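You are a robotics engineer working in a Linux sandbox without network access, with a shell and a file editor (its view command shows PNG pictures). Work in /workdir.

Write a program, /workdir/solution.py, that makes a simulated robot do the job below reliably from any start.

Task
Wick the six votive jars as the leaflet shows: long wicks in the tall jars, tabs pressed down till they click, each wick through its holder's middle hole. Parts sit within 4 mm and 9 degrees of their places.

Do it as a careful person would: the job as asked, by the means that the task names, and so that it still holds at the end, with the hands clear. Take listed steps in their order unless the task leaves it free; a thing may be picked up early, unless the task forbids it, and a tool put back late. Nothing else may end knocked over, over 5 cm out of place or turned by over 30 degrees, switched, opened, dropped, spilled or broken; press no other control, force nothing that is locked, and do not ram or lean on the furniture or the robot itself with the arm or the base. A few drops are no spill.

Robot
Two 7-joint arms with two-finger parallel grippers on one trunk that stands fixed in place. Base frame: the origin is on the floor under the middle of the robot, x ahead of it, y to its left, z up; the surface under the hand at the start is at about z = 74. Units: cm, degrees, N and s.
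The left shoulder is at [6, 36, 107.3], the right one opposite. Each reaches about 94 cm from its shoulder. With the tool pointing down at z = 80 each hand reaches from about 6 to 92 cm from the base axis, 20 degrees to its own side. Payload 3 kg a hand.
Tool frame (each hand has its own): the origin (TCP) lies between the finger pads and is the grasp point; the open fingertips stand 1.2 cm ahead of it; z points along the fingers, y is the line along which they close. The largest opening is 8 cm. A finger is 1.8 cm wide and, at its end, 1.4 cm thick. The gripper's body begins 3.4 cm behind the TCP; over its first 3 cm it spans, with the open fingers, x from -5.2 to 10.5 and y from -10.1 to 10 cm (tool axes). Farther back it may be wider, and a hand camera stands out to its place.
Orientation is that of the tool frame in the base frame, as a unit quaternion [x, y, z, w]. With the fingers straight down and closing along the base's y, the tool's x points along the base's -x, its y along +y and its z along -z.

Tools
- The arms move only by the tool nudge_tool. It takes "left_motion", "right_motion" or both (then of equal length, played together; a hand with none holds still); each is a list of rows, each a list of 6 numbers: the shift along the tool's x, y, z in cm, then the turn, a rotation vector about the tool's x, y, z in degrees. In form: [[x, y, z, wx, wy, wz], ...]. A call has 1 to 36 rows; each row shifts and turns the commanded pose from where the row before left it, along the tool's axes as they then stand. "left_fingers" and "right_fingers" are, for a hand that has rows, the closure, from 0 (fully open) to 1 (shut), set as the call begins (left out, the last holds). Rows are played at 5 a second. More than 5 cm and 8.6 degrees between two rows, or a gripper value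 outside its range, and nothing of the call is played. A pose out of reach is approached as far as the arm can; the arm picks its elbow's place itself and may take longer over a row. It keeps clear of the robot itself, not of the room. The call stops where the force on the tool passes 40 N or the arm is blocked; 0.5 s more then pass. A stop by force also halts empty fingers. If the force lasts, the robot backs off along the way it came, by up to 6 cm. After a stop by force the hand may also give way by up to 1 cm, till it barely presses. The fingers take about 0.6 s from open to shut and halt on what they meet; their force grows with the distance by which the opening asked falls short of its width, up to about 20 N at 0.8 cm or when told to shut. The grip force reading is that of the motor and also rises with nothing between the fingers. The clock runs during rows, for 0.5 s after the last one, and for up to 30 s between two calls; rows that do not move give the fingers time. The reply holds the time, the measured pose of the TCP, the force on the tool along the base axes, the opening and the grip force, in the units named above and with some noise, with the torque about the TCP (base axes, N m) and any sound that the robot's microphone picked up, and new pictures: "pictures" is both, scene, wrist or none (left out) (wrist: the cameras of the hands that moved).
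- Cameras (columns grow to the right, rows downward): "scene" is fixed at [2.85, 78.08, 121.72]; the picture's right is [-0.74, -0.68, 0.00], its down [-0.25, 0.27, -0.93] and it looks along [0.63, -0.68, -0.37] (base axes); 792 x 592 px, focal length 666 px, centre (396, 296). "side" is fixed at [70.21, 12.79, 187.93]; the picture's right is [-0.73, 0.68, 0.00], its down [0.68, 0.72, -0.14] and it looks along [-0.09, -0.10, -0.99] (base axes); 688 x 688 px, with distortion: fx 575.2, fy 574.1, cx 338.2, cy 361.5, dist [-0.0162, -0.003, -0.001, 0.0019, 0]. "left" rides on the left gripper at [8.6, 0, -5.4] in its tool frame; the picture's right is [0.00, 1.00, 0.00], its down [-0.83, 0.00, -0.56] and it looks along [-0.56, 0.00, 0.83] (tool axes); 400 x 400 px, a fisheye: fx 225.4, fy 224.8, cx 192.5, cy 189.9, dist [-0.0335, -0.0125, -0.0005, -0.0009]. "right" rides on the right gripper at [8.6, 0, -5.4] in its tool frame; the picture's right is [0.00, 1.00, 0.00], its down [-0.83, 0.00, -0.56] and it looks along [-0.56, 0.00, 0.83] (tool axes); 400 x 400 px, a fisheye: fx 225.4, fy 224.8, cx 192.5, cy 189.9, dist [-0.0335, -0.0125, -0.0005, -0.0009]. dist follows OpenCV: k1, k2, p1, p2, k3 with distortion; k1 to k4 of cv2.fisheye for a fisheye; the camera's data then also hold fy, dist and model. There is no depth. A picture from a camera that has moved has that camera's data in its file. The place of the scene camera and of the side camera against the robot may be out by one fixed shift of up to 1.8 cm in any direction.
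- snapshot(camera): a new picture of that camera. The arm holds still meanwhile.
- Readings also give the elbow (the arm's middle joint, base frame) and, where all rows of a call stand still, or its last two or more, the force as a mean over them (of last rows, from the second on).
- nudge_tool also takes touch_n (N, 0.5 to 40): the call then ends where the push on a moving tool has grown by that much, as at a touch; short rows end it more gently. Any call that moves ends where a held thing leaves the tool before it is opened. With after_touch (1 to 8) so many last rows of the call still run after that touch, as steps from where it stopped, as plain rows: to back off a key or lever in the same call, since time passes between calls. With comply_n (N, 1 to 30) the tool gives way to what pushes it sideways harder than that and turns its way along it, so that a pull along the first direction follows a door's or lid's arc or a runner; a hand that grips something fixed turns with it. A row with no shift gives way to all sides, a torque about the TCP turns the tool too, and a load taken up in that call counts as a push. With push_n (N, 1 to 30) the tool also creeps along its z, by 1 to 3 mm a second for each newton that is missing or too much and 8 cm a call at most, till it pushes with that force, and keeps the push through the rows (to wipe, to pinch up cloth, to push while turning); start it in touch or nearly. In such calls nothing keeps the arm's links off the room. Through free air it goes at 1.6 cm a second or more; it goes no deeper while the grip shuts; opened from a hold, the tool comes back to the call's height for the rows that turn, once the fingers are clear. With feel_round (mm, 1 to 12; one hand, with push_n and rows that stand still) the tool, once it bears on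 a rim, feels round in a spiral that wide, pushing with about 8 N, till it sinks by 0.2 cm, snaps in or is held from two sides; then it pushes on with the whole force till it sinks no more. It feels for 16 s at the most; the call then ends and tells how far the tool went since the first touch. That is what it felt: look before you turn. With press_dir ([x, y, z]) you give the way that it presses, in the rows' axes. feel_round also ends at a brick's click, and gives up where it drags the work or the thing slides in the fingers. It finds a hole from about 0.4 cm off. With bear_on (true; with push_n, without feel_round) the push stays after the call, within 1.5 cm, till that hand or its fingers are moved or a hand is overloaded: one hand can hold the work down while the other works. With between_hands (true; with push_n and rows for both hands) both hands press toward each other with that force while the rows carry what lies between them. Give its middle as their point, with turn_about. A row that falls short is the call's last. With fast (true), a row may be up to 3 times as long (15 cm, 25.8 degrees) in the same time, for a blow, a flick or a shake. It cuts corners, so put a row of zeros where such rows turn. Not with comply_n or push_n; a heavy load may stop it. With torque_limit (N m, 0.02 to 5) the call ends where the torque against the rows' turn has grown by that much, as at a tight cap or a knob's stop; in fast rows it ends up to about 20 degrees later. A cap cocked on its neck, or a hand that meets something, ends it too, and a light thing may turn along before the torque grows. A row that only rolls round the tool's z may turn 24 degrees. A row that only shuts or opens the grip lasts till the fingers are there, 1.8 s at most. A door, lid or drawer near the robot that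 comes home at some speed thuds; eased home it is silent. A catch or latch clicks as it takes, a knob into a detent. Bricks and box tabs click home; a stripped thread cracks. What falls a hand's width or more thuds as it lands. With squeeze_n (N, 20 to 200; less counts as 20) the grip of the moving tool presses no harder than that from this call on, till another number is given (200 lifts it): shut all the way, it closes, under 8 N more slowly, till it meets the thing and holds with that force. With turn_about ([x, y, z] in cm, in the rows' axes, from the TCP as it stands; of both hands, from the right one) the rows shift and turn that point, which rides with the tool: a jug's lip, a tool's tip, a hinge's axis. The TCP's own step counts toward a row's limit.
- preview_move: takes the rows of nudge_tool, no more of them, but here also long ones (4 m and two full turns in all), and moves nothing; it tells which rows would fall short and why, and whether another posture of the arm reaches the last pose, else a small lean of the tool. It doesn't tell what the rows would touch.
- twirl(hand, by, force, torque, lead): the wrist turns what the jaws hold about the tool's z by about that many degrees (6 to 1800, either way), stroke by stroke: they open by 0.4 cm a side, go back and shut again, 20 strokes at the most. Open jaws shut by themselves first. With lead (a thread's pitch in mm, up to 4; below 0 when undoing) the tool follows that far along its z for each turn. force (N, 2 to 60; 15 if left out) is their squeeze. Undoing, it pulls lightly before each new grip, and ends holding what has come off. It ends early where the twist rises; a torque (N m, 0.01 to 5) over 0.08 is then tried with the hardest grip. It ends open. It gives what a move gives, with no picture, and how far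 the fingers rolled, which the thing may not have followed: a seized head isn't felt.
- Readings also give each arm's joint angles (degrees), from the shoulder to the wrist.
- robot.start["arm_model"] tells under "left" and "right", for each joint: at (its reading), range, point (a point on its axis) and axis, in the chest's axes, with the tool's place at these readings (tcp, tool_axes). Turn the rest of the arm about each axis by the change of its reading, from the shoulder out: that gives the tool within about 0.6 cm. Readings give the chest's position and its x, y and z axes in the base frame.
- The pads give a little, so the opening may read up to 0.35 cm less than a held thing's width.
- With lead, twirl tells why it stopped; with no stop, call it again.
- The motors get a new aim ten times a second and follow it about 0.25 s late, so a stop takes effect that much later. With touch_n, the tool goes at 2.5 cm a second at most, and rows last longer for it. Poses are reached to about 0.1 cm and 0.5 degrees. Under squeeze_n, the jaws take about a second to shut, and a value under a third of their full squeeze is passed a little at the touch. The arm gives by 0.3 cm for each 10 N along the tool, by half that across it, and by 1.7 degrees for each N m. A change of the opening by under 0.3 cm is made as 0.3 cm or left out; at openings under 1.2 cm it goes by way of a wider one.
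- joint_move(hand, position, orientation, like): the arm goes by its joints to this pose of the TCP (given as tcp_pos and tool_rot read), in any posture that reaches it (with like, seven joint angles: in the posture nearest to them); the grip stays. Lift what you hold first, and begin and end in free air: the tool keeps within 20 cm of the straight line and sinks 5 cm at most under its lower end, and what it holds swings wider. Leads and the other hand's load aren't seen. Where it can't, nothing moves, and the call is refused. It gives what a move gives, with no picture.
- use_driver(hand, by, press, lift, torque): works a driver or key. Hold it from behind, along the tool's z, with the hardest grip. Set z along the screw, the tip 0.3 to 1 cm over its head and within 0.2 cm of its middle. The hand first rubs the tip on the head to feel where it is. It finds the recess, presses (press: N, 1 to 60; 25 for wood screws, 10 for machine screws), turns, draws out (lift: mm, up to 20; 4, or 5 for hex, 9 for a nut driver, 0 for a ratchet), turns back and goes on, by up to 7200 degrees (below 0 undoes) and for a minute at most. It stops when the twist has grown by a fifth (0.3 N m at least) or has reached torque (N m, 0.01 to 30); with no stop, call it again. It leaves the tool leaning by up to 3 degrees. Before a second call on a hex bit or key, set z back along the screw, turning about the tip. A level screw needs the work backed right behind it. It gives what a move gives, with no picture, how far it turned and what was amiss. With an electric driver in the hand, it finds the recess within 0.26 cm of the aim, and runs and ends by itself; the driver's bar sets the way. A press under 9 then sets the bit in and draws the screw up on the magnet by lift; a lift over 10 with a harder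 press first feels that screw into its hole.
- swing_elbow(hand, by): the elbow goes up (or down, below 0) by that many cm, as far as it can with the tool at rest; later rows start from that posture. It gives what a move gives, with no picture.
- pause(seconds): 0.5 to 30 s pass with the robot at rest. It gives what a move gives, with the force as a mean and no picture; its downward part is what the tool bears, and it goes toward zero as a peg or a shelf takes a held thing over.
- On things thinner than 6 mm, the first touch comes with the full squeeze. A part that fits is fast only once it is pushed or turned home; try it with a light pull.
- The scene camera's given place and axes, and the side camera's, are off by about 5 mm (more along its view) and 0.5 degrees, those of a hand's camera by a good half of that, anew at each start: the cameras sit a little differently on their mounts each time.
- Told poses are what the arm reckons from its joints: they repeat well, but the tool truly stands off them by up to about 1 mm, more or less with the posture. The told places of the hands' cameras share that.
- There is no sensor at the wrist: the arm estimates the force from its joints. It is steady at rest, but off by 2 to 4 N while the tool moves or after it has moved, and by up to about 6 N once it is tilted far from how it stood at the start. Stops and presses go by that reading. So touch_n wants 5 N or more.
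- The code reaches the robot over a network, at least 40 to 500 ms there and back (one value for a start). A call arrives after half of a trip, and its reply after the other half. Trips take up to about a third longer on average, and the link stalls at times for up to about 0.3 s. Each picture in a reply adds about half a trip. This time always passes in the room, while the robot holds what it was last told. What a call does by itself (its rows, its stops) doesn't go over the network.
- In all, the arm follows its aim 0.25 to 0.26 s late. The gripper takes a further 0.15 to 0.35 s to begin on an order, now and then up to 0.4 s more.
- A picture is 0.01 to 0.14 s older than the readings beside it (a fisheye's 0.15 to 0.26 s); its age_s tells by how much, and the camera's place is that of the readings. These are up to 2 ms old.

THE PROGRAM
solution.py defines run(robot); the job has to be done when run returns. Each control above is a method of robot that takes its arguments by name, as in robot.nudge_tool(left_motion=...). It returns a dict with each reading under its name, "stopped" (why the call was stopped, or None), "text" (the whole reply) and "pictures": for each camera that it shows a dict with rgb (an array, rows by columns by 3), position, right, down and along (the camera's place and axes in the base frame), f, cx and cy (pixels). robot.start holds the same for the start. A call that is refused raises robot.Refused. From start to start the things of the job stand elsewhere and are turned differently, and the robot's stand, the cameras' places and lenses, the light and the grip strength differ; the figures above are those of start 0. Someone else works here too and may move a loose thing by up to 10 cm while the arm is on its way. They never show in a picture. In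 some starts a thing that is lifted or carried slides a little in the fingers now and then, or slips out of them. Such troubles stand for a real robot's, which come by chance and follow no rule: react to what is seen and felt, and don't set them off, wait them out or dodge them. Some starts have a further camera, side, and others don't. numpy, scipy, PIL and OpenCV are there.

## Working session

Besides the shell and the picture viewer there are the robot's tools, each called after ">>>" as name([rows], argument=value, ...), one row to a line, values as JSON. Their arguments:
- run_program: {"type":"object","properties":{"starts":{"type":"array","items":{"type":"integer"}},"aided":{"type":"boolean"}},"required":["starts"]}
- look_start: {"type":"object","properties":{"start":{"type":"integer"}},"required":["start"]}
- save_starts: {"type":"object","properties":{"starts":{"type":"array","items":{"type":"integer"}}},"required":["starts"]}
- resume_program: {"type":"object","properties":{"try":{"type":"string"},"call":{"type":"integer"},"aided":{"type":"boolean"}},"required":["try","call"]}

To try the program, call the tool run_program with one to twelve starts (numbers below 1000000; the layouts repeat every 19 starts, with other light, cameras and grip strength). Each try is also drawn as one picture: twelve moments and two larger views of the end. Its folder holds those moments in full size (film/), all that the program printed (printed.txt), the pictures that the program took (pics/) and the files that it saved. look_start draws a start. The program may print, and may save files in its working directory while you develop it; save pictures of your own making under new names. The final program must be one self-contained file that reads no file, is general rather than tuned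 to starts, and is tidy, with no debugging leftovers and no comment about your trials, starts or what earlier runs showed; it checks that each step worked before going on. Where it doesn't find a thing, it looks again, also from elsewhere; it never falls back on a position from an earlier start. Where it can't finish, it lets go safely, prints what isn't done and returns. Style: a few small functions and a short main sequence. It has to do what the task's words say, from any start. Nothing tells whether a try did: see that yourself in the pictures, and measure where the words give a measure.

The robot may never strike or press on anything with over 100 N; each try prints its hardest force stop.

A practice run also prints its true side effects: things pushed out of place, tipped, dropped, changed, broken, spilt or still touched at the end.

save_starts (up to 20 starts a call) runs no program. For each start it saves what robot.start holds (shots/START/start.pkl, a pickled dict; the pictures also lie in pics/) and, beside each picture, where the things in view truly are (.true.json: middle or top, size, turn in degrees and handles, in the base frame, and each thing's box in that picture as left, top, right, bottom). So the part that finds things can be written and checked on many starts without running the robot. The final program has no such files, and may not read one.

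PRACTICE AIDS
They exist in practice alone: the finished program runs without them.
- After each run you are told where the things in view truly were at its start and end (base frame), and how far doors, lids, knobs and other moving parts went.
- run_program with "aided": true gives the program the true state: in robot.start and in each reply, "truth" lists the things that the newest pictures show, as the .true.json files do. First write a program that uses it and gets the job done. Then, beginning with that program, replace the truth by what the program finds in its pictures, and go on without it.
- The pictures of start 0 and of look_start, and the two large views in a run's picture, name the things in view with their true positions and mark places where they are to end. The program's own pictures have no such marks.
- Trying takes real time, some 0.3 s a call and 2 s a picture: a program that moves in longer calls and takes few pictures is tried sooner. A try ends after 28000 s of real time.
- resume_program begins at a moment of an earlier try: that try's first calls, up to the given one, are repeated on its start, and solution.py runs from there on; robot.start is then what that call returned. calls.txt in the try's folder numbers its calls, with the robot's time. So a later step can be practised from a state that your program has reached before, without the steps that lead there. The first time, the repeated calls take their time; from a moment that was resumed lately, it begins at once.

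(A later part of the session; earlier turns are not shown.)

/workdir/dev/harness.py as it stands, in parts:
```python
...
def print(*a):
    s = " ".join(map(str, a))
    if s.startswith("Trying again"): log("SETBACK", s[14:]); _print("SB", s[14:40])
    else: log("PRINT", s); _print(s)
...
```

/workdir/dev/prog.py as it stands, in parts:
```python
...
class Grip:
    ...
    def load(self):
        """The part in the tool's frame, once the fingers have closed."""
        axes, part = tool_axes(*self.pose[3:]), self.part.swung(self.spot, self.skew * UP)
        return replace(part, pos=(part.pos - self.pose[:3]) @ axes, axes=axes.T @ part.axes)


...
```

>>> run_program(starts=[120,121,122,123,124,125,126,127,128,129,130,131])

```text
start 120: the program ran to its end; ended at 723 s after 367 calls; force stops 0; side effects: none; picture: runs/029_start120/film.png
truly, at the start (base frame, cm): pouring board middle [51.3, 13.6, 75.1], turned -98.0 degrees; tall votive jar middle [51.3, 36.7, 77.9], turned 35.0 degrees; small wick holder middle [36.2, -6.6, 76.5], turned -1.0 degrees; tall votive jar middle [62.4, 55.0, 77.9], turned -156.0 degrees; small wick holder middle [36.1, -10.9, 76.5], turned -1.0 degrees; tall votive jar middle [58.5, 67.3, 77.9], turned 169.0 degrees; small wick holder middle [36.0, -15.2, 76.5], turned -1.0 degrees; short votive jar middle [40.4, 46.8, 76.7], turned -60.0 degrees; small wick holder middle [36.0, -19.5, 76.5], turned -1.0 degrees; short votive jar middle [33.9, 26.3, 76.7], turned -107.0 degrees; small wick holder middle [35.9, -23.8, 76.5], turned -1.0 degrees; short votive jar middle [48.8, 57.5, 76.7], turned -138.0 degrees; small wick holder middle [35.9, -28.1, 76.5], turned -1.0 degrees; long wick middle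 [47.0, -7.0, 79.7], turned 97.0 degrees; long wick middle [47.5, -11.0, 79.7], turned 97.0 degrees; long wick middle [48.0, -15.0, 79.7], turned 97.0 degrees
truly, at the end (base frame, cm): pouring board middle [51.3, 13.6, 75.1], turned -98.0 degrees; tall votive jar middle [54.8, 3.0, 78.9], turned 5.0 degrees; small wick holder middle [57.8, 22.8, 82.5], turned -8.0 degrees; tall votive jar middle [56.2, 12.9, 78.9], turned 176.0 degrees; small wick holder middle [56.2, 12.9, 82.5], turned -9.0 degrees; tall votive jar middle [57.8, 22.7, 78.9], turned 124.0 degrees; small wick holder middle [54.7, 3.0, 82.5], turned -8.0 degrees; short votive jar middle [46.3, 14.4, 77.7], turned -104.0 degrees; small wick holder middle [47.7, 24.1, 80.1], turned -8.0 degrees; short votive jar middle [44.8, 4.5, 77.7], turned -137.0 degrees; small wick holder middle [46.3, 14.5, 80.1], turned -8.0 degrees; short votive jar middle [47.8, 24.1, 77.7], turned 178.0 degrees; small wick holder middle [44.8, 4.5, 80.1], turned -8.0 degrees; long wick middle [57.8, 22.7, 80.5], turned 129.0 degrees; long wick middle [56.2, 12.9, 80.5], turned 121.0 degrees; long wick middle [54.8, 3.0, 80.5], turned 114.0 degrees
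All six jars are wicked.

start 121: the program ran to its end; ended at 695 s after 372 calls; force stops 0; side effects: none; picture: runs/029_start121/film.png
truly, at the start (base frame, cm): pouring board middle [58.7, 11.8, 75.1], turned -12.0 degrees; tall votive jar middle [44.4, 47.9, 77.9], turned -49.0 degrees; small wick holder middle [47.9, -8.5, 76.5], turned 26.0 degrees; tall votive jar middle [84.0, 36.8, 77.9], turned -16.0 degrees; small wick holder middle [49.8, -12.4, 76.5], turned 26.0 degrees; tall votive jar middle [67.8, 47.3, 77.9], turned -8.0 degrees; small wick holder middle [51.6, -16.3, 76.5], turned 26.0 degrees; short votive jar middle [60.0, 33.6, 76.7], turned -27.0 degrees; small wick holder middle [53.5, -20.2, 76.5], turned 26.0 degrees; short votive jar middle [42.9, 60.9, 76.7], turned -8.0 degrees; small wick holder middle [55.3, -24.0, 76.5], turned 26.0 degrees; short votive jar middle [55.8, 48.1, 76.7], turned -102.0 degrees; small wick holder middle [57.2, -27.9, 76.5], turned 26.0 degrees; long wick middle [72.7, -9.4, 79.7], turned 78.0 degrees; long wick middle [71.8, -13.3, 79.7], turned 78.0 degrees; long wick middle [71.0, -17.2, 79.7], turned 78.0 degrees
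truly, at the end (base frame, cm): pouring board middle [58.7, 11.8, 75.1], turned -12.0 degrees; tall votive jar middle [57.6, 6.8, 78.9], turned -94.0 degrees; small wick holder middle [47.8, 8.9, 82.5], turned 79.0 degrees; tall votive jar middle [47.9, 8.9, 78.9], turned -31.0 degrees; small wick holder middle [67.4, 4.7, 82.5], turned 78.0 degrees; tall votive jar middle [67.4, 4.7, 78.9], turned -53.0 degrees; small wick holder middle [57.6, 6.8, 82.5], turned 79.0 degrees; short votive jar middle [69.5, 14.5, 77.7], turned 3.0 degrees; small wick holder middle [49.9, 18.7, 80.1], turned 78.0 degrees; short votive jar middle [49.9, 18.7, 77.7], turned -9.0 degrees; small wick holder middle [69.5, 14.7, 80.1], turned 79.0 degrees; short votive jar middle [59.7, 16.6, 77.7], turned -87.0 degrees; small wick holder middle [59.7, 16.6, 80.1], turned 79.0 degrees; long wick middle [47.9, 8.9, 80.5], turned 94.0 degrees; long wick middle [57.6, 6.8, 80.5], turned 108.0 degrees; long wick middle [67.4, 4.7, 80.5], turned 94.0 degrees
All six jars are wicked.

start 122: the program ran to its end; ended at 803 s after 400 calls; force stops 0; side effects: none; picture: runs/029_start122/film.png
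truly, at the start (base frame, cm): pouring board middle [55.7, 21.5, 75.1], turned -92.0 degrees; tall votive jar middle [38.9, 18.5, 77.9], turned -20.0 degrees; small wick holder middle [47.3, 1.5, 76.5], turned -13.0 degrees; tall votive jar middle [56.9, 45.9, 77.9], turned 111.0 degrees; small wick holder middle [46.3, -2.7, 76.5], turned -13.0 degrees; tall votive jar middle [73.4, 61.7, 77.9], turned -52.0 degrees; small wick holder middle [45.3, -6.9, 76.5], turned -13.0 degrees; short votive jar middle [50.9, 57.9, 76.7], turned 65.0 degrees; small wick holder middle [44.3, -11.1, 76.5], turned -13.0 degrees; short votive jar middle [40.7, 42.5, 76.7], turned 48.0 degrees; small wick holder middle [43.3, -15.3, 76.5], turned -13.0 degrees; short votive jar middle [40.3, 58.1, 76.7], turned 174.0 degrees; small wick holder middle [42.3, -19.5, 76.5], turned -13.0 degrees; long wick middle [64.2, -6.9, 79.7], turned 76.0 degrees; long wick middle [63.3, -10.8, 79.7], turned 76.0 degrees; long wick middle [62.3, -14.7, 79.7], turned 76.0 degrees
truly, at the end (base frame, cm): pouring board middle [55.7, 21.5, 75.1], turned -92.0 degrees; tall votive jar middle [60.3, 11.4, 78.9], turned -19.0 degrees; small wick holder middle [50.3, 11.6, 80.1], turned -3.0 degrees; tall votive jar middle [60.6, 21.3, 78.9], turned 81.0 degrees; small wick holder middle [60.9, 31.4, 82.5], turned -3.0 degrees; tall votive jar middle [60.9, 31.4, 78.9], turned -67.0 degrees; small wick holder middle [60.5, 21.4, 82.5], turned -3.0 degrees; short votive jar middle [50.6, 21.5, 77.7], turned 19.0 degrees; small wick holder middle [60.3, 11.3, 82.5], turned -3.0 degrees; short votive jar middle [50.3, 11.6, 77.7], turned 13.0 degrees; small wick holder middle [50.9, 31.5, 80.1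], turned -2.0 degrees; short votive jar middle [51.0, 31.5, 77.7], turned 145.0 degrees; small wick holder middle [50.5, 21.6, 80.1], turned -3.0 degrees; long wick middle [60.6, 21.3, 80.5], turned 93.0 degrees; long wick middle [60.3, 11.4, 80.5], turned 88.0 degrees; short wick middle [51.0, 31.5, 79.3], turned 103.0 degrees
Trying again: a short jar isn't where it was.
All six jars are wicked.

start 123: the program ran to its end; ended at 728 s after 375 calls; force stops 0; side effects: none; picture: runs/029_start123/film.png
truly, at the start (base frame, cm): pouring board middle [57.8, 23.4, 75.1], turned -163.0 degrees; tall votive jar middle [42.7, 43.8, 77.9], turned 176.0 degrees; small wick holder middle [48.7, -2.0, 76.5], turned 27.0 degrees; tall votive jar middle [72.9, 46.4, 77.9], turned 102.0 degrees; small wick holder middle [50.7, -5.8, 76.5], turned 27.0 degrees; tall votive jar middle [53.4, 50.2, 77.9], turned 25.0 degrees; small wick holder middle [52.6, -9.7, 76.5], turned 27.0 degrees; short votive jar middle [45.0, 52.2, 76.7], turned -87.0 degrees; small wick holder middle [54.6, -13.5, 76.5], turned 27.0 degrees; short votive jar middle [46.5, 64.4, 76.7], turned -47.0 degrees; small wick holder middle [56.5, -17.3, 76.5], turned 27.0 degrees; short votive jar middle [67.8, 75.5, 76.7], turned -142.0 degrees; small wick holder middle [58.5, -21.2, 76.5], turned 27.0 degrees; long wick middle [68.7, 4.2, 79.7], turned 107.0 degrees; long wick middle [69.9, 0.4, 79.7], turned 107.0 degrees; long wick middle [71.0, -3.5, 79.7], turned 107.0 degrees
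truly, at the end (base frame, cm): pouring board middle [57.8, 23.4, 75.1], turned -163.0 degrees; tall votive jar middle [49.5, 15.6, 78.9], turned 131.0 degrees; small wick holder middle [68.7, 21.3, 82.5], turned -74.0 degrees; tall votive jar middle [59.1, 18.6, 78.9], turned 88.0 degrees; small wick holder middle [59.1, 18.4, 82.5], turned 106.0 degrees; tall votive jar middle [68.7, 21.5, 78.9], turned -4.0 degrees; small wick holder middle [49.6, 15.6, 82.5], turned 107.0 degrees; short votive jar middle [46.7, 25.2, 77.7], turned -132.0 degrees; small wick holder middle [65.8, 30.9, 80.1], turned -74.0 degrees; short votive jar middle [56.3, 28.1, 77.7], turned -110.0 degrees; small wick holder middle [56.3, 28.1, 80.1], turned -74.0 degrees; short votive jar middle [65.8, 31.0, 77.7], turned 158.0 degrees; small wick holder middle [46.6, 25.3, 80.1], turned 106.0 degrees; long wick middle [49.5, 15.6, 80.5], turned 107.0 degrees; long wick middle [59.1, 18.6, 80.5], turned 125.0 degrees; long wick middle [68.7, 21.5, 80.5], turned 124.0 degrees
All six jars are wicked.

start 124: the program ran to its end; ended at 739 s after 389 calls; force stops 0; side effects: none; picture: runs/029_start124/film.png
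truly, at the start (base frame, cm): pouring board middle [61.9, 16.6, 75.1], turned -3.0 degrees; tall votive jar middle [72.9, 33.0, 77.9], turned -151.0 degrees; small wick holder middle [62.2, -5.2, 76.5], turned -20.0 degrees; tall votive jar middle [75.8, 58.4, 77.9], turned -64.0 degrees; small wick holder middle [60.8, -9.3, 76.5], turned -20.0 degrees; tall votive jar middle [78.2, 70.2, 77.9], turned -129.0 degrees; small wick holder middle [59.3, -13.3, 76.5], turned -20.0 degrees; short votive jar middle [53.3, 38.9, 76.7], turned 21.0 degrees; small wick holder middle [57.8, -17.3, 76.5], turned -20.0 degrees; short votive jar middle [62.1, 54.7, 76.7], turned 42.0 degrees; small wick holder middle [56.3, -21.4, 76.5], turned -20.0 degrees; short votive jar middle [52.5, 67.6, 76.7], turned 143.0 degrees; small wick holder middle [54.9, -25.4, 76.5], turned -20.0 degrees; long wick middle [78.6, -4.0, 79.7], turned 87.0 degrees; long wick middle [78.3, -8.0, 79.7], turned 87.0 degrees; long wick middle [78.1, -12.0, 79.7], turned 87.0 degrees
truly, at the end (base frame, cm): pouring board middle [61.9, 16.6, 75.1], turned -3.0 degrees; tall votive jar middle [51.6, 12.3, 78.9], turned 179.0 degrees; small wick holder middle [71.5, 11.2, 82.5], turned -93.0 degrees; tall votive jar middle [71.5, 11.1, 78.9], turned -94.0 degrees; small wick holder middle [51.7, 12.4, 82.5], turned -93.0 degrees; tall votive jar middle [61.5, 11.6, 78.9], turned -174.0 degrees; small wick holder middle [61.6, 11.7, 82.5], turned -94.0 degrees; short votive jar middle [52.1, 22.2, 77.7], turned -24.0 degrees; small wick holder middle [72.2, 21.1, 80.1], turned -93.0 degrees; short votive jar middle [72.2, 21.1, 77.7], turned -18.0 degrees; small wick holder middle [52.2, 22.3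, 80.1], turned 86.0 degrees; short votive jar middle [62.1, 21.6, 77.7], turned 65.0 degrees; small wick holder middle [62.1, 21.6, 80.1], turned -93.0 degrees; long wick middle [61.5, 11.6, 80.5], turned 107.0 degrees; long wick middle [71.5, 11.1, 80.5], turned 93.0 degrees; long wick middle [51.6, 12.3, 80.5], turned 117.0 degrees
All six jars are wicked.

start 125: the program ran to its end; ended at 658 s after 362 calls; force stops 0; side effects: none; picture: runs/029_start125/film.png
truly, at the start (base frame, cm): pouring board middle [58.9, 19.7, 75.1], turned -94.0 degrees; tall votive jar middle [47.2, 43.8, 77.9], turned 159.0 degrees; small wick holder middle [51.1, -1.7, 76.5], turned -3.0 degrees; tall votive jar middle [78.7, 53.1, 77.9], turned -56.0 degrees; small wick holder middle [50.9, -6.0, 76.5], turned -3.0 degrees; tall votive jar middle [49.2, 66.6, 77.9], turned -46.0 degrees; small wick holder middle [50.6, -10.3, 76.5], turned -3.0 degrees; short votive jar middle [73.1, 63.2, 76.7], turned 21.0 degrees; small wick holder middle [50.3, -14.6, 76.5], turned -3.0 degrees; short votive jar middle [61.6, 68.1, 76.7], turned -123.0 degrees; small wick holder middle [50.1, -18.9, 76.5], turned -3.0 degrees; short votive jar middle [55.5, 53.5, 76.7], turned 32.0 degrees; small wick holder middle [49.8, -23.2, 76.5], turned -3.0 degrees; long wick middle [70.5, -6.8, 79.7], turned 79.0 degrees; long wick middle [69.7, -10.7, 79.7], turned 79.0 degrees; long wick middle [68.9, -14.7, 79.7], turned 79.0 degrees
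truly, at the end (base frame, cm): pouring board middle [58.9, 19.7, 75.1], turned -94.0 degrees; tall votive jar middle [63.0, 9.4, 78.9], turned 114.0 degrees; small wick holder middle [53.2, 10.1, 80.1], turned -4.0 degrees; tall votive jar middle [63.8, 19.4, 78.9], turned -86.0 degrees; small wick holder middle [64.6, 29.5, 82.5], turned -5.0 degrees; tall votive jar middle [64.6, 29.4, 78.9], turned -76.0 degrees; small wick holder middle [63.8, 19.3, 82.5], turned -5.0 degrees; short votive jar middle [53.8, 20.1, 77.7], turned -8.0 degrees; small wick holder middle [63.1, 9.4, 82.5], turned -5.0 degrees; short votive jar middle [54.6, 30.1, 77.7], turned -152.0 degrees; small wick holder middle [54.5, 30.1, 80.1], turned -5.0 degrees; short votive jar middle [53.1, 10.2, 77.7], turned -13.0 degrees; small wick holder middle [53.7, 20.1, 80.1], turned -5.0 degrees; long wick middle [64.6, 29.4, 80.5], turned 95.0 degrees; long wick middle [63.8, 19.4, 80.5], turned 94.0 degrees; long wick middle [63.0, 9.4, 80.5], turned 94.0 degrees
All six jars are wicked.

start 126: the program ran to its end; ended at 798 s after 380 calls; force stops 0; side effects: none; picture: runs/029_start126/film.png
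truly, at the start (base frame, cm): pouring board middle [62.9, 26.0, 75.1], turned 5.0 degrees; tall votive jar middle [74.6, 44.4, 77.9], turned 101.0 degrees; small wick holder middle [58.7, 7.2, 76.5], turned -17.0 degrees; tall votive jar middle [65.2, 54.5, 77.9], turned -16.0 degrees; small wick holder middle [57.5, 3.1, 76.5], turned -17.0 degrees; tall votive jar middle [59.1, 67.4, 77.9], turned 1.0 degrees; small wick holder middle [56.2, -1.1, 76.5], turned -17.0 degrees; short votive jar middle [62.4, 75.5, 76.7], turned 76.0 degrees; small wick holder middle [55.0, -5.2, 76.5], turned -17.0 degrees; short votive jar middle [74.8, 66.7, 76.7], turned 72.0 degrees; small wick holder middle [53.7, -9.3, 76.5], turned -17.0 degrees; short votive jar middle [51.7, 77.5, 76.7], turned 41.0 degrees; small wick holder middle [52.5, -13.4, 76.5], turned -17.0 degrees; long wick middle [74.7, 6.0, 79.7], turned 86.0 degrees; long wick middle [74.4, 2.0, 79.7], turned 86.0 degrees; long wick middle [74.1, -2.0, 79.7], turned 86.0 degrees
truly, at the end (base frame, cm): pouring board middle [62.9, 26.0, 75.1], turned 5.0 degrees; tall votive jar middle [53.3, 20.1, 78.9], turned 87.0 degrees; small wick holder middle [73.2, 22.1, 82.5], turned -85.0 degrees; tall votive jar middle [63.3, 21.1, 78.9], turned -46.0 degrees; small wick holder middle [63.3, 21.1, 82.5], turned -85.0 degrees; tall votive jar middle [73.3, 21.9, 78.9], turned -44.0 degrees; small wick holder middle [53.2, 20.2, 82.5], turned -85.0 degrees; short votive jar middle [62.4, 30.9, 77.7], turned 76.0 degrees; small wick holder middle [72.2, 31.9, 80.1], turned -86.0 degrees; short votive jar middle [52.4, 30.1, 77.7], turned 7.0 degrees; small wick holder middle [62.4, 31.0, 80.1], turned -85.0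 degrees; short votive jar middle [72.3, 31.8, 77.7], turned 34.0 degrees; small wick holder middle [52.4, 30.2, 80.1], turned -86.0 degrees; long wick middle [53.3, 20.1, 80.5], turned 93.0 degrees; long wick middle [63.3, 21.1, 80.5], turned 93.0 degrees; long wick middle [73.3, 21.9, 80.5], turned 101.0 degrees
Trying again: a short jar isn't where it was.
All six jars are wicked.

start 127: the program ran to its end; ended at 968 s after 455 calls; force stops 0; side effects: none; picture: runs/029_start127/film.png
truly, at the start (base frame, cm): pouring board middle [68.7, 21.6, 75.1], turned 6.0 degrees; tall votive jar middle [67.3, 51.1, 77.9], turned -178.0 degrees; small wick holder middle [59.3, -1.2, 76.5], turned 12.0 degrees; tall votive jar middle [84.1, 51.3, 77.9], turned 91.0 degrees; small wick holder middle [60.2, -5.4, 76.5], turned 12.0 degrees; tall votive jar middle [61.6, 42.3, 77.9], turned 53.0 degrees; small wick holder middle [61.1, -9.6, 76.5], turned 12.0 degrees; short votive jar middle [77.1, 70.7, 76.7], turned -64.0 degrees; small wick holder middle [62.0, -13.8, 76.5], turned 12.0 degrees; short votive jar middle [52.8, 52.4, 76.7], turned 47.0 degrees; small wick holder middle [62.9, -18.0, 76.5], turned 12.0 degrees; short votive jar middle [74.8, 41.4, 76.7], turned 88.0 degrees; small wick holder middle [63.9, -22.2, 76.5], turned 12.0 degrees; long wick middle [77.7, -5.7, 79.7], turned 102.0 degrees; long wick middle [78.6, -9.6, 79.7], turned 102.0 degrees; long wick middle [79.4, -13.5, 79.7], turned 102.0 degrees
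truly, at the end (base frame, cm): pouring board middle [68.7, 21.6, 75.1], turned 6.0 degrees; tall votive jar middle [79.2, 17.8, 78.9], turned 151.0 degrees; small wick holder middle [79.2, 17.8, 82.5], turned -84.0 degrees; tall votive jar middle [69.2, 16.6, 78.9], turned 90.0 degrees; small wick holder middle [69.2, 16.6, 82.5], turned -83.0 degrees; tall votive jar middle [59.3, 15.4, 78.9], turned 37.0 degrees; small wick holder middle [59.3, 15.5, 82.5], turned 96.0 degrees; short votive jar middle [68.1, 26.6, 77.7], turned -138.0 degrees; small wick holder middle [78.0, 27.6, 80.1], turned -84.0 degrees; short votive jar middle [78.0, 27.6, 77.7], turned 79.0 degrees; small wick holder middle [68.3, 26.6, 80.1], turned -84.0 degrees; short votive jar middle [58.2, 25.4, 77.7], turned 43.0 degrees; small wick holder middle [58.4, 25.5, 80.1], turned -84.0 degrees; long wick middle [69.2, 16.6, 80.5], turned 102.0 degrees; long wick middle [59.3, 15.4, 80.5], turned 130.0 degrees; long wick middle [79.2, 17.8, 80.5], turned 101.0 degrees
Trying again: a part slipped out of the fingers.
All six jars are wicked.

start 128: the program ran to its end; ended at 897 s after 406 calls; force stops 0; side effects: none; picture: runs/029_start128/film.png
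truly, at the start (base frame, cm): pouring board middle [56.6, 18.2, 75.1], turned 179.0 degrees; tall votive jar middle [47.9, 46.6, 77.9], turned 162.0 degrees; small wick holder middle [53.4, 2.6, 76.5], turned -17.0 degrees; tall votive jar middle [58.1, 61.1, 77.9], turned -30.0 degrees; small wick holder middle [52.2, -1.5, 76.5], turned -17.0 degrees; tall votive jar middle [60.9, 72.3, 77.9], turned -108.0 degrees; small wick holder middle [50.9, -5.6, 76.5], turned -17.0 degrees; short votive jar middle [51.0, 33.1, 76.7], turned 93.0 degrees; small wick holder middle [49.7, -9.7, 76.5], turned -17.0 degrees; short votive jar middle [65.5, 47.1, 76.7], turned 97.0 degrees; small wick holder middle [48.4, -13.8, 76.5], turned -17.0 degrees; short votive jar middle [45.7, 61.5, 76.7], turned 57.0 degrees; small wick holder middle [47.2, -17.9, 76.5], turned -17.0 degrees; long wick middle [77.8, 1.7, 79.7], turned 64.0 degrees; long wick middle [76.0, -1.9, 79.7], turned 64.0 degrees; long wick middle [74.3, -5.5, 79.7], turned 64.0 degrees
truly, at the end (base frame, cm): pouring board middle [56.6, 18.2, 75.1], turned 179.0 degrees; tall votive jar middle [66.5, 13.2, 78.9], turned 132.0 degrees; small wick holder middle [46.6, 23.5, 80.1], turned -90.0 degrees; tall votive jar middle [46.5, 13.5, 78.9], turned -89.0 degrees; small wick holder middle [66.5, 13.4, 82.5], turned -90.0 degrees; tall votive jar middle [56.4, 13.3, 78.9], turned -154.0 degrees; small wick holder middle [56.4, 13.3, 82.5], turned -90.0 degrees; short votive jar middle [66.6, 23.2, 77.7], turned 48.0 degrees; small wick holder middle [46.4, 13.5, 82.5], turned -90.0 degrees; short votive jar middle [46.6, 23.4, 77.7], turned 35.0 degrees; small wick holder middle [66.6, 23.3, 80.1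], turned -90.0 degrees; short votive jar middle [56.5, 23.2, 77.7], turned -19.0 degrees; small wick holder middle [56.5, 23.3, 80.1], turned -90.0 degrees; long wick middle [66.5, 13.2, 80.5], turned 65.0 degrees; long wick middle [46.5, 13.5, 80.5], turned 78.0 degrees; long wick middle [56.4, 13.3, 80.5], turned 72.0 degrees
All six jars are wicked.

start 129: the program ran to its end; ended at 814 s after 401 calls; force stops 0; side effects: none; picture: runs/029_start129/film.png
truly, at the start (base frame, cm): pouring board middle [69.4, 16.7, 75.1], turned -91.0 degrees; tall votive jar middle [61.0, 62.1, 77.9], turned 120.0 degrees; small wick holder middle [62.7, -10.7, 76.5], turned 0.0 degrees; tall votive jar middle [79.6, 68.6, 77.9], turned 141.0 degrees; small wick holder middle [62.6, -15.0, 76.5], turned 0.0 degrees; tall votive jar middle [69.6, 58.1, 77.9], turned -175.0 degrees; small wick holder middle [62.6, -19.3, 76.5], turned 0.0 degrees; short votive jar middle [75.8, 48.7, 76.7], turned 48.0 degrees; small wick holder middle [62.6, -23.6, 76.5], turned 0.0 degrees; short votive jar middle [57.7, 44.5, 76.7], turned -122.0 degrees; small wick holder middle [62.5, -27.9, 76.5], turned 0.0 degrees; short votive jar middle [57.0, 53.2, 76.7], turned -178.0 degrees; small wick holder middle [62.5, -32.2, 76.5], turned 0.0 degrees; long wick middle [71.6, -5.8, 79.7], turned 93.0 degrees; long wick middle [71.8, -9.8, 79.7], turned 93.0 degrees; long wick middle [72.0, -13.8, 79.7], turned 93.0 degrees
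truly, at the end (base frame, cm): pouring board middle [69.4, 16.7, 75.1], turned -91.0 degrees; tall votive jar middle [74.4, 16.5, 78.9], turned 74.0 degrees; small wick holder middle [74.4, 26.3, 82.5], turned -2.0 degrees; tall votive jar middle [74.5, 26.5, 78.9], turned 111.0 degrees; small wick holder middle [74.4, 16.7, 82.5], turned -1.0 degrees; tall votive jar middle [74.2, 6.5, 78.9], turned 155.0 degrees; small wick holder middle [74.1, 6.5, 82.5], turned -1.0 degrees; short votive jar middle [64.3, 16.7, 77.7], turned 18.0 degrees; small wick holder middle [64.7, 26.7, 80.1], turned -2.0 degrees; short votive jar middle [64.1, 6.7, 77.7], turned -137.0 degrees; small wick holder middle [64.4, 16.7, 80.1], turned -1.0 degrees; short votive jar middle [64.7, 26.8, 77.7], turned 166.0 degrees; small wick holder middle [64.1, 6.7, 80.1], turned -2.0 degrees; long wick middle [74.5, 26.5, 80.5], turned 106.0 degrees; long wick middle [74.4, 16.5, 80.5], turned 103.0 degrees; long wick middle [74.2, 6.5, 80.5], turned 103.0 degrees
Trying again: a part slipped out of the fingers.
All six jars are wicked.

start 130: the program ran to its end; ended at 740 s after 365 calls; force stops 0; side effects: none; picture: runs/029_start130/film.png
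truly, at the start (base frame, cm): pouring board middle [48.7, 18.2, 75.1], turned -177.0 degrees; tall votive jar middle [64.8, 59.1, 77.9], turned 178.0 degrees; small wick holder middle [43.0, -2.9, 76.5], turned -9.0 degrees; tall votive jar middle [56.4, 52.6, 77.9], turned 180.0 degrees; small wick holder middle [42.3, -7.2, 76.5], turned -9.0 degrees; tall votive jar middle [58.0, 40.8, 77.9], turned 176.0 degrees; small wick holder middle [41.6, -11.4, 76.5], turned -9.0 degrees; short votive jar middle [38.6, 39.5, 76.7], turned 128.0 degrees; small wick holder middle [40.9, -15.6, 76.5], turned -9.0 degrees; short votive jar middle [35.0, 51.0, 76.7], turned 60.0 degrees; small wick holder middle [40.3, -19.9, 76.5], turned -9.0 degrees; short votive jar middle [48.5, 65.0, 76.7], turned 118.0 degrees; small wick holder middle [39.6, -24.1, 76.5], turned -9.0 degrees; long wick middle [64.5, -5.6, 79.7], turned 82.0 degrees; long wick middle [63.9, -9.6, 79.7], turned 82.0 degrees; long wick middle [63.3, -13.5, 79.7], turned 82.0 degrees
truly, at the end (base frame, cm): pouring board middle [48.7, 18.2, 75.1], turned -177.0 degrees; tall votive jar middle [48.8, 13.2, 78.9], turned 134.0 degrees; small wick holder middle [58.9, 13.6, 82.5], turned 93.0 degrees; tall votive jar middle [58.9, 13.7, 78.9], turned 149.0 degrees; small wick holder middle [48.8, 13.2, 82.5], turned 93.0 degrees; tall votive jar middle [38.9, 12.8, 78.9], turned 146.0 degrees; small wick holder middle [38.9, 12.7, 82.5], turned 93.0 degrees; short votive jar middle [38.5, 22.7, 77.7], turned 83.0 degrees; small wick holder middle [58.3, 23.7, 80.1], turned -88.0 degrees; short votive jar middle [48.4, 23.1, 77.7], turned -16.0 degrees; small wick holder middle [48.2, 23.1, 80.1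], turned 93.0 degrees; short votive jar middle [58.3, 23.7, 77.7], turned 133.0 degrees; small wick holder middle [38.4, 22.7, 80.1], turned 93.0 degrees; long wick middle [38.9, 12.8, 80.5], turned 82.0 degrees; long wick middle [48.8, 13.2, 80.5], turned 82.0 degrees; long wick middle [58.9, 13.7, 80.5], turned 88.0 degrees
All six jars are wicked.

start 131: the program ran to its end; ended at 736 s after 376 calls; force stops 0; side effects: none; picture: runs/029_start131/film.png
truly, at the start (base frame, cm): pouring board middle [59.1, 17.4, 75.1], turned -91.0 degrees; tall votive jar middle [58.7, 41.1, 77.9], turned 7.0 degrees; small wick holder middle [48.9, -2.8, 76.5], turned 0.0 degrees; tall votive jar middle [81.6, 39.3, 77.9], turned -22.0 degrees; small wick holder middle [49.0, -7.1, 76.5], turned 0.0 degrees; tall votive jar middle [42.0, 54.1, 77.9], turned -134.0 degrees; small wick holder middle [49.0, -11.4, 76.5], turned 0.0 degrees; short votive jar middle [40.2, 40.7, 76.7], turned -143.0 degrees; small wick holder middle [49.0, -15.7, 76.5], turned 0.0 degrees; short votive jar middle [39.2, 28.5, 76.7], turned 51.0 degrees; small wick holder middle [49.1, -20.0, 76.5], turned 0.0 degrees; short votive jar middle [59.8, 51.6, 76.7], turned 171.0 degrees; small wick holder middle [49.1, -24.3, 76.5], turned 0.0 degrees; long wick middle [60.8, -5.8, 79.7], turned 104.0 degrees; long wick middle [61.8, -9.7, 79.7], turned 104.0 degrees; long wick middle [62.8, -13.6, 79.7], turned 104.0 degrees
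truly, at the end (base frame, cm): pouring board middle [59.1, 17.4, 75.1], turned -91.0 degrees; tall votive jar middle [63.9, 7.5, 78.9], turned -22.0 degrees; small wick holder middle [53.8, 7.5, 80.1], turned -1.0 degrees; tall votive jar middle [64.1, 17.5, 78.9], turned -37.0 degrees; small wick holder middle [64.3, 27.6, 82.5], turned -1.0 degrees; tall votive jar middle [64.2, 27.5, 78.9], turned -164.0 degrees; small wick holder middle [64.2, 17.4, 82.5], turned -1.0 degrees; short votive jar middle [54.0, 17.5, 77.7], turned -158.0 degrees; small wick holder middle [63.8, 7.6, 82.5], turned -1.0 degrees; short votive jar middle [53.9, 7.4, 77.7], turned 36.0 degrees; small wick holder middle [54.2, 27.6, 80.1], turned -1.0 degrees; short votive jar middle [54.2, 27.6, 77.7], turned 141.0 degrees; small wick holder middle [54.0, 17.6, 80.1], turned -1.0 degrees; long wick middle [64.2, 27.5, 80.5], turned 119.0 degrees; long wick middle [64.1, 17.5, 80.5], turned 116.0 degrees; long wick middle [63.9, 7.5, 80.5], turned 122.0 degrees
Trying again: a tall jar isn't where it was.
All six jars are wicked.
```

View /workdir/runs/029_start122/film.png

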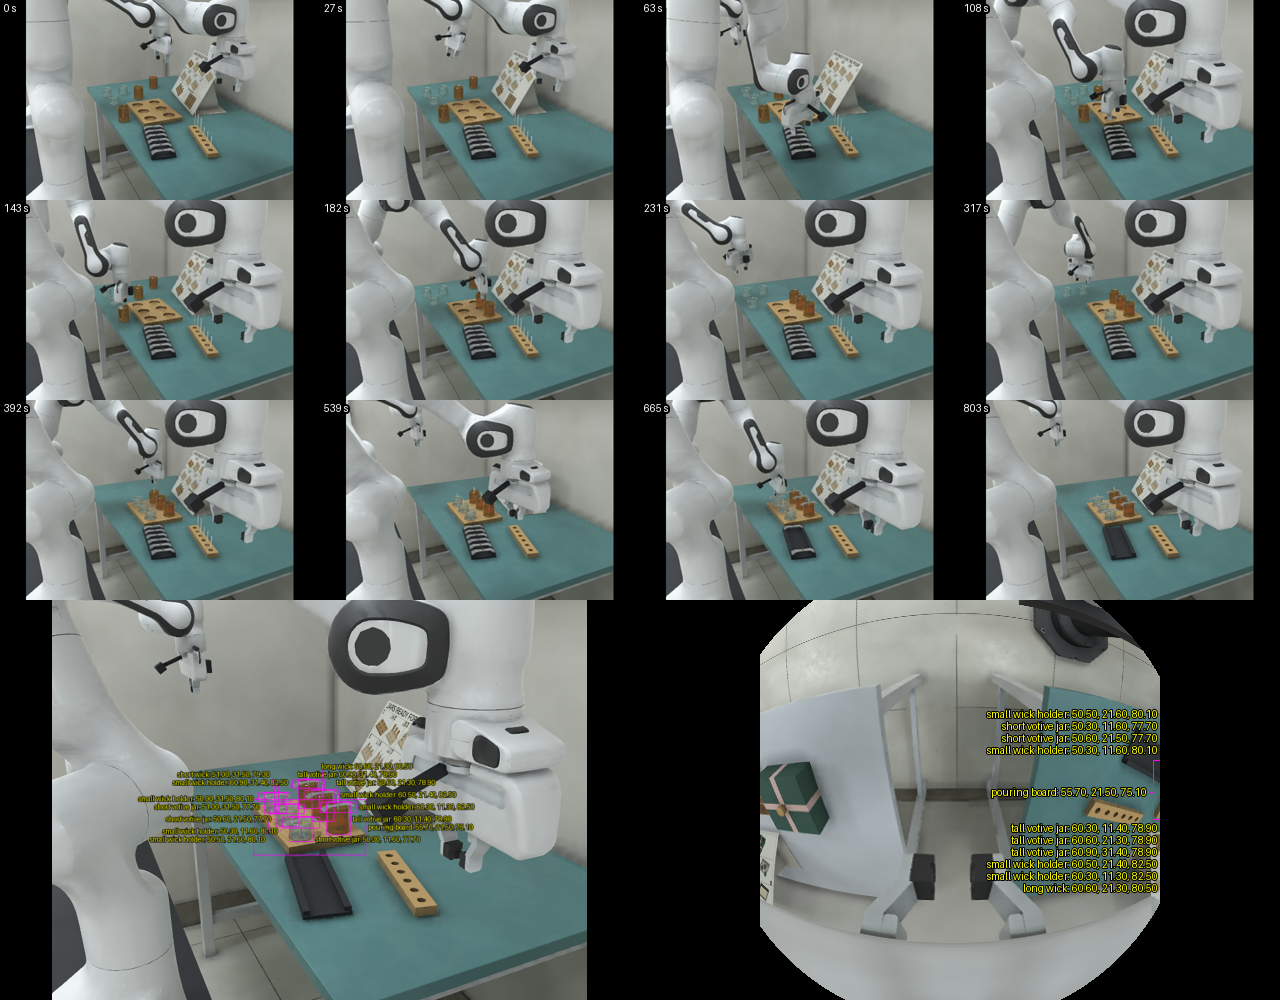

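```bash
cd /workdir && ls runs/029_start122 && ls runs/029_start122/film | head -30 && ls runs/029_start122/pics | tail -8 && cat dev/ev.sh && for s in 120 121 122 123 124 125 126 127 128 129 130 131; do echo -n "$s clicks: "; grep -ci click runs/029_start$s/calls.txt; done; head -5 runs/029_start122/calls.txt
```

```text
calls.txt
film
film.png
pics
printed.txt
solution.py
00_0s.png
01_27s.png
02_63s.png
03_108s.png
04_143s.png
05_182s.png
06_231s.png
07_317s.png
08_392s.png
09_539s.png
10_665s.png
11_803s.png
430_right.json
430_right.png
437_right.json
437_right.png
443_left.json
443_left.png
445_left.json
445_left.png
#!/bin/bash
# ev.sh RUN : events
grep -E "DRAG|DROP|SEARCHED|SETBACK|SETDOWN|VERDICT|PICK|DONE" /workdir/runs/$1/log.txt | grep -v "stops so far" | sed -E 's/ +/ /g' | awk '/PICK/{p=$0; if(t){print; next}} /DONE/{if(t)print; t=0; next} /DROP/{if(!t)print p; t=1; next} /SETBACK a part slipped/{t=1; print $1,$2,"slip"; next} /PICK/{next} {t=1; print}' | cut -c1-${2:-175}
120 clicks: 0
121 clicks: 0
122 clicks: 0
123 clicks: 0
124 clicks: 0
125 clicks: 0
126 clicks: 0
127 clicks: 0
128 clicks: 0
129 clicks: 0
130 clicks: 0
131 clicks: 0
1 1.7 s nudge_tool
2 2.8 s nudge_tool
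3 8.8 s nudge_tool
4 9.8 s nudge_tool
5 13.0 s nudge_tool
```

```bash
cd /workdir && cat dev/pv.py; ls runs/029_start122/pics/*.png | tail -12; cat runs/029_start122/printed.txt; python - <<'E'
import json,glob
for f in sorted(glob.glob('runs/029_start122/pics/*.json'))[-12:]:
    d=json.load(open(f)); print(f, d.get('position'), d.get('along'))
E
```

```text
"""pv.py RUN "[call ids]" [size] -> /tmp/v.png"""
import sys,glob,cv2,numpy as np
ids=eval(sys.argv[2]); out=int(sys.argv[3]) if sys.argv[3:] else 500
ims=[]
for i in ids:
    f=glob.glob(f'/workdir/runs/{sys.argv[1]}/pics/{i:03d}_*.png')[0]
    im=cv2.resize(cv2.imread(f),(out,out),interpolation=cv2.INTER_CUBIC); cv2.putText(im,str(i),(5,25),0,0.8,(0,255,255),2); ims.append(im)
c=min(len(ims),3 if len(ims)!=4 else 2); ims+=[ims[0]*0]*(-len(ims)%c)
cv2.imwrite('/tmp/v.png',np.vstack([np.hstack(ims[i:i+c]) for i in range(0,len(ims),c)]))
runs/029_start122/pics/388_left.png
runs/029_start122/pics/390_left.png
runs/029_start122/pics/398_left.png
runs/029_start122/pics/404_right.png
runs/029_start122/pics/411_right.png
runs/029_start122/pics/419_right.png
runs/029_start122/pics/422_right.png
runs/029_start122/pics/428_right.png
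runs/029_start122/pics/430_right.png
runs/029_start122/pics/437_right.png
runs/029_start122/pics/443_left.png
runs/029_start122/pics/445_left.png
Trying again: a short jar isn't where it was.
All six jars are wicked.
runs/029_start122/pics/388_left.json [42.2, 25.45, 91.63] [0.5629, -0.0319, -0.8259]
runs/029_start122/pics/390_left.json [41.75, 18.46, 91.61] [0.5629, -0.0319, -0.8259]
runs/029_start122/pics/398_left.json [41.74, 21.92, 92.4] [0.5629, -0.0315, -0.826]
runs/029_start122/pics/404_right.json [35.92, 3.87, 87.65] [0.6773, -0.1587, -0.7183]
runs/029_start122/pics/411_right.json [49.84, -8.22, 83.13] [0.4994, 0.4882, -0.7158]
runs/029_start122/pics/419_right.json [49.84, -8.14, 84.53] [0.4921, 0.4867, -0.7217]
runs/029_start122/pics/422_right.json [51.18, -6.87, 84.47] [0.495, 0.492, -0.7161]
runs/029_start122/pics/428_right.json [40.69, 15.4, 90.32] [0.6997, -0.0289, -0.7138]
runs/029_start122/pics/430_right.json [40.33, 8.37, 90.28] [0.6996, -0.0291, -0.7139]
runs/029_start122/pics/437_right.json [40.66, 11.94, 90.92] [0.6971, -0.0343, -0.7162]
runs/029_start122/pics/443_left.json [53.45, 24.81, 101.71] [0.0852, -0.1428, -0.9861]
runs/029_start122/pics/445_left.json [51.83, 19.36, 100.93] [0.1483, 0.0794, -0.9857]
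```

```bash
cd /workdir && python - <<'E'
import cv2,numpy as np
ims=[]
for n,box in (('398_left',(60,40,330,310)),('437_right',(30,20,300,290)),('443_left',(70,70,330,330)),('445_left',(70,70,330,330))):
    im=cv2.imread(f'runs/029_start122/pics/{n}.png')[box[1]:box[3],box[0]:box[2]]
    im=cv2.resize(im,(700,700),interpolation=cv2.INTER_CUBIC); cv2.putText(im,n,(5,25),0,0.8,(0,255,255),2); ims.append(im)
cv2.imwrite('/tmp/v.png',np.vstack([np.hstack(ims[:2]),np.hstack(ims[2:])]))
E
```

```text
(no output)
```

View /tmp/v.png

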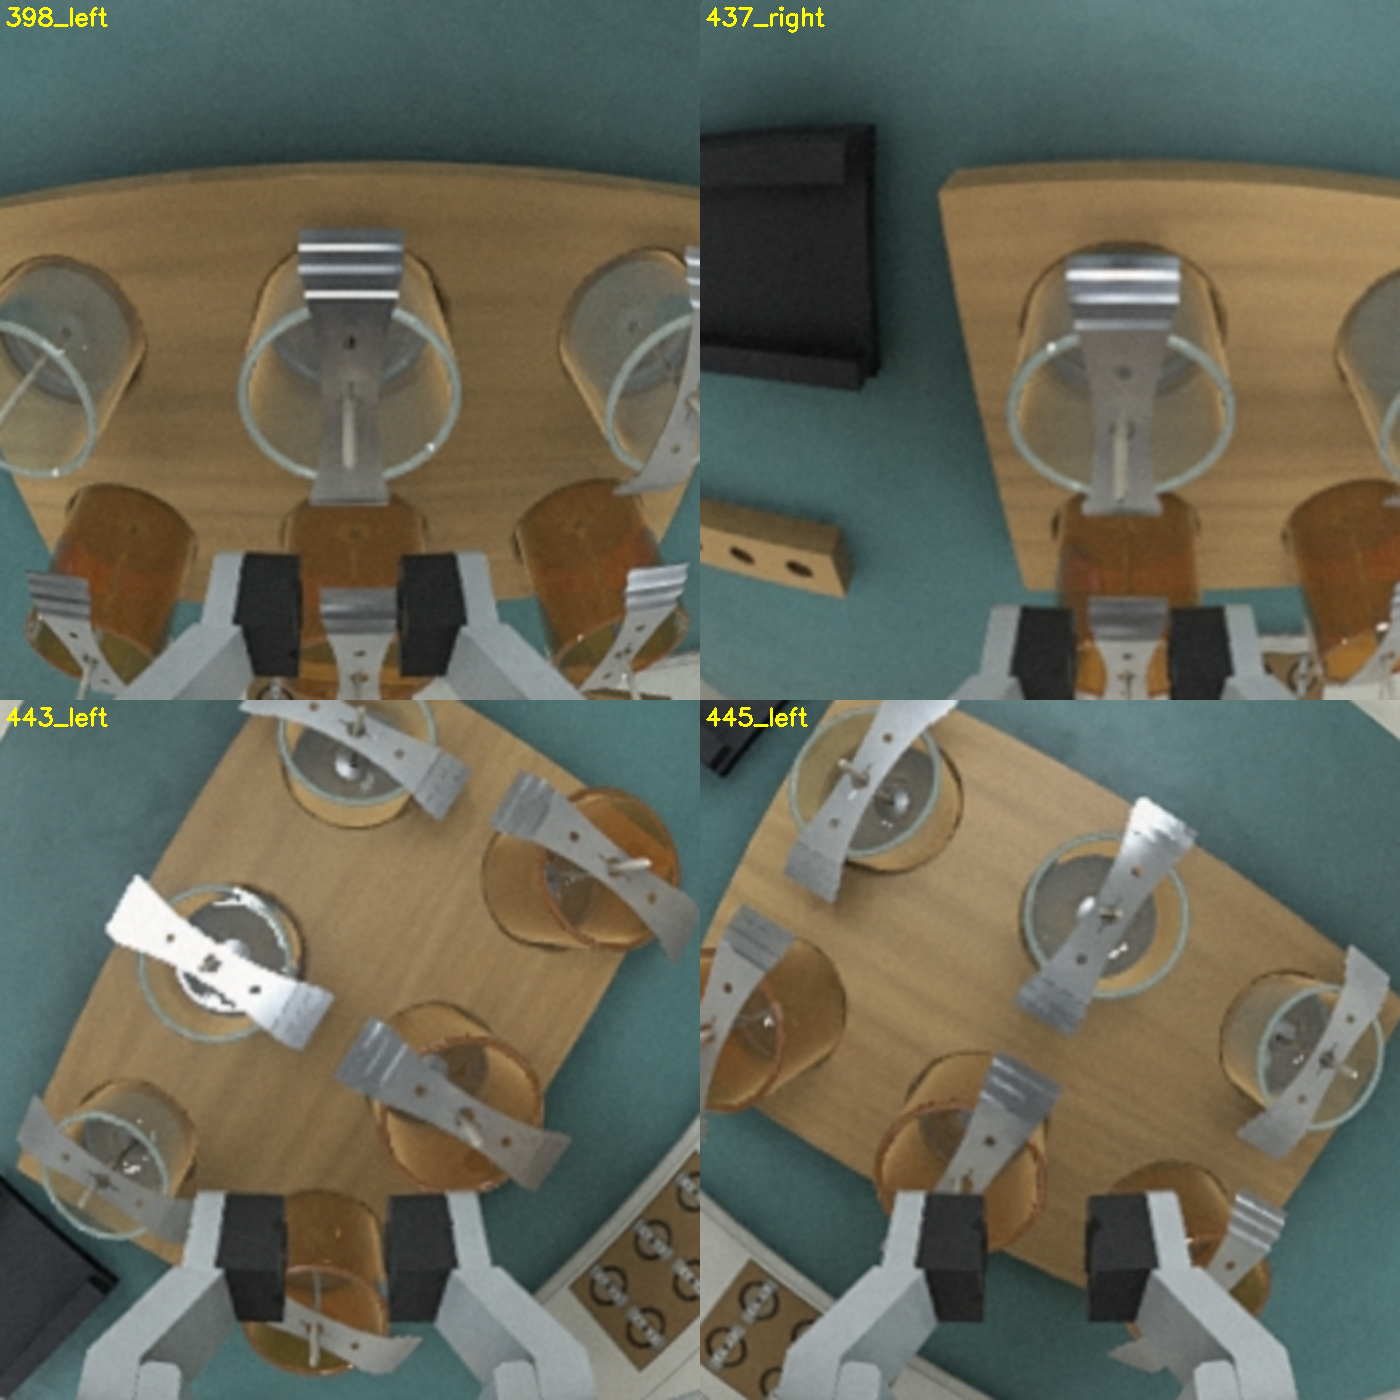

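```bash
cd /workdir && python - <<'E'
import cv2,numpy as np,glob
def sheet(starts,out):
    ims=[]
    for s in starts:
        fs=sorted(glob.glob(f'runs/029_start{s}/pics/*.png'),key=lambda f:int(f.split('/')[-1].split('_')[0]))[-2:]
        for f in fs:
            im=cv2.imread(f)[50:330,60:340]
            im=cv2.resize(im,(500,500),interpolation=cv2.INTER_CUBIC); cv2.putText(im,str(s),(5,25),0,0.8,(0,255,255),2); ims.append(im)
    ims+=[ims[0]*0]*(-len(ims)%4)
    cv2.imwrite(out,np.vstack([np.hstack(ims[i:i+4]) for i in range(0,len(ims),4)]))
sheet([120,121,123,124,125,126],'/tmp/a.png'); sheet([127,128,129,130,131],'/tmp/b.png')
E
```

```text
(no output)
```

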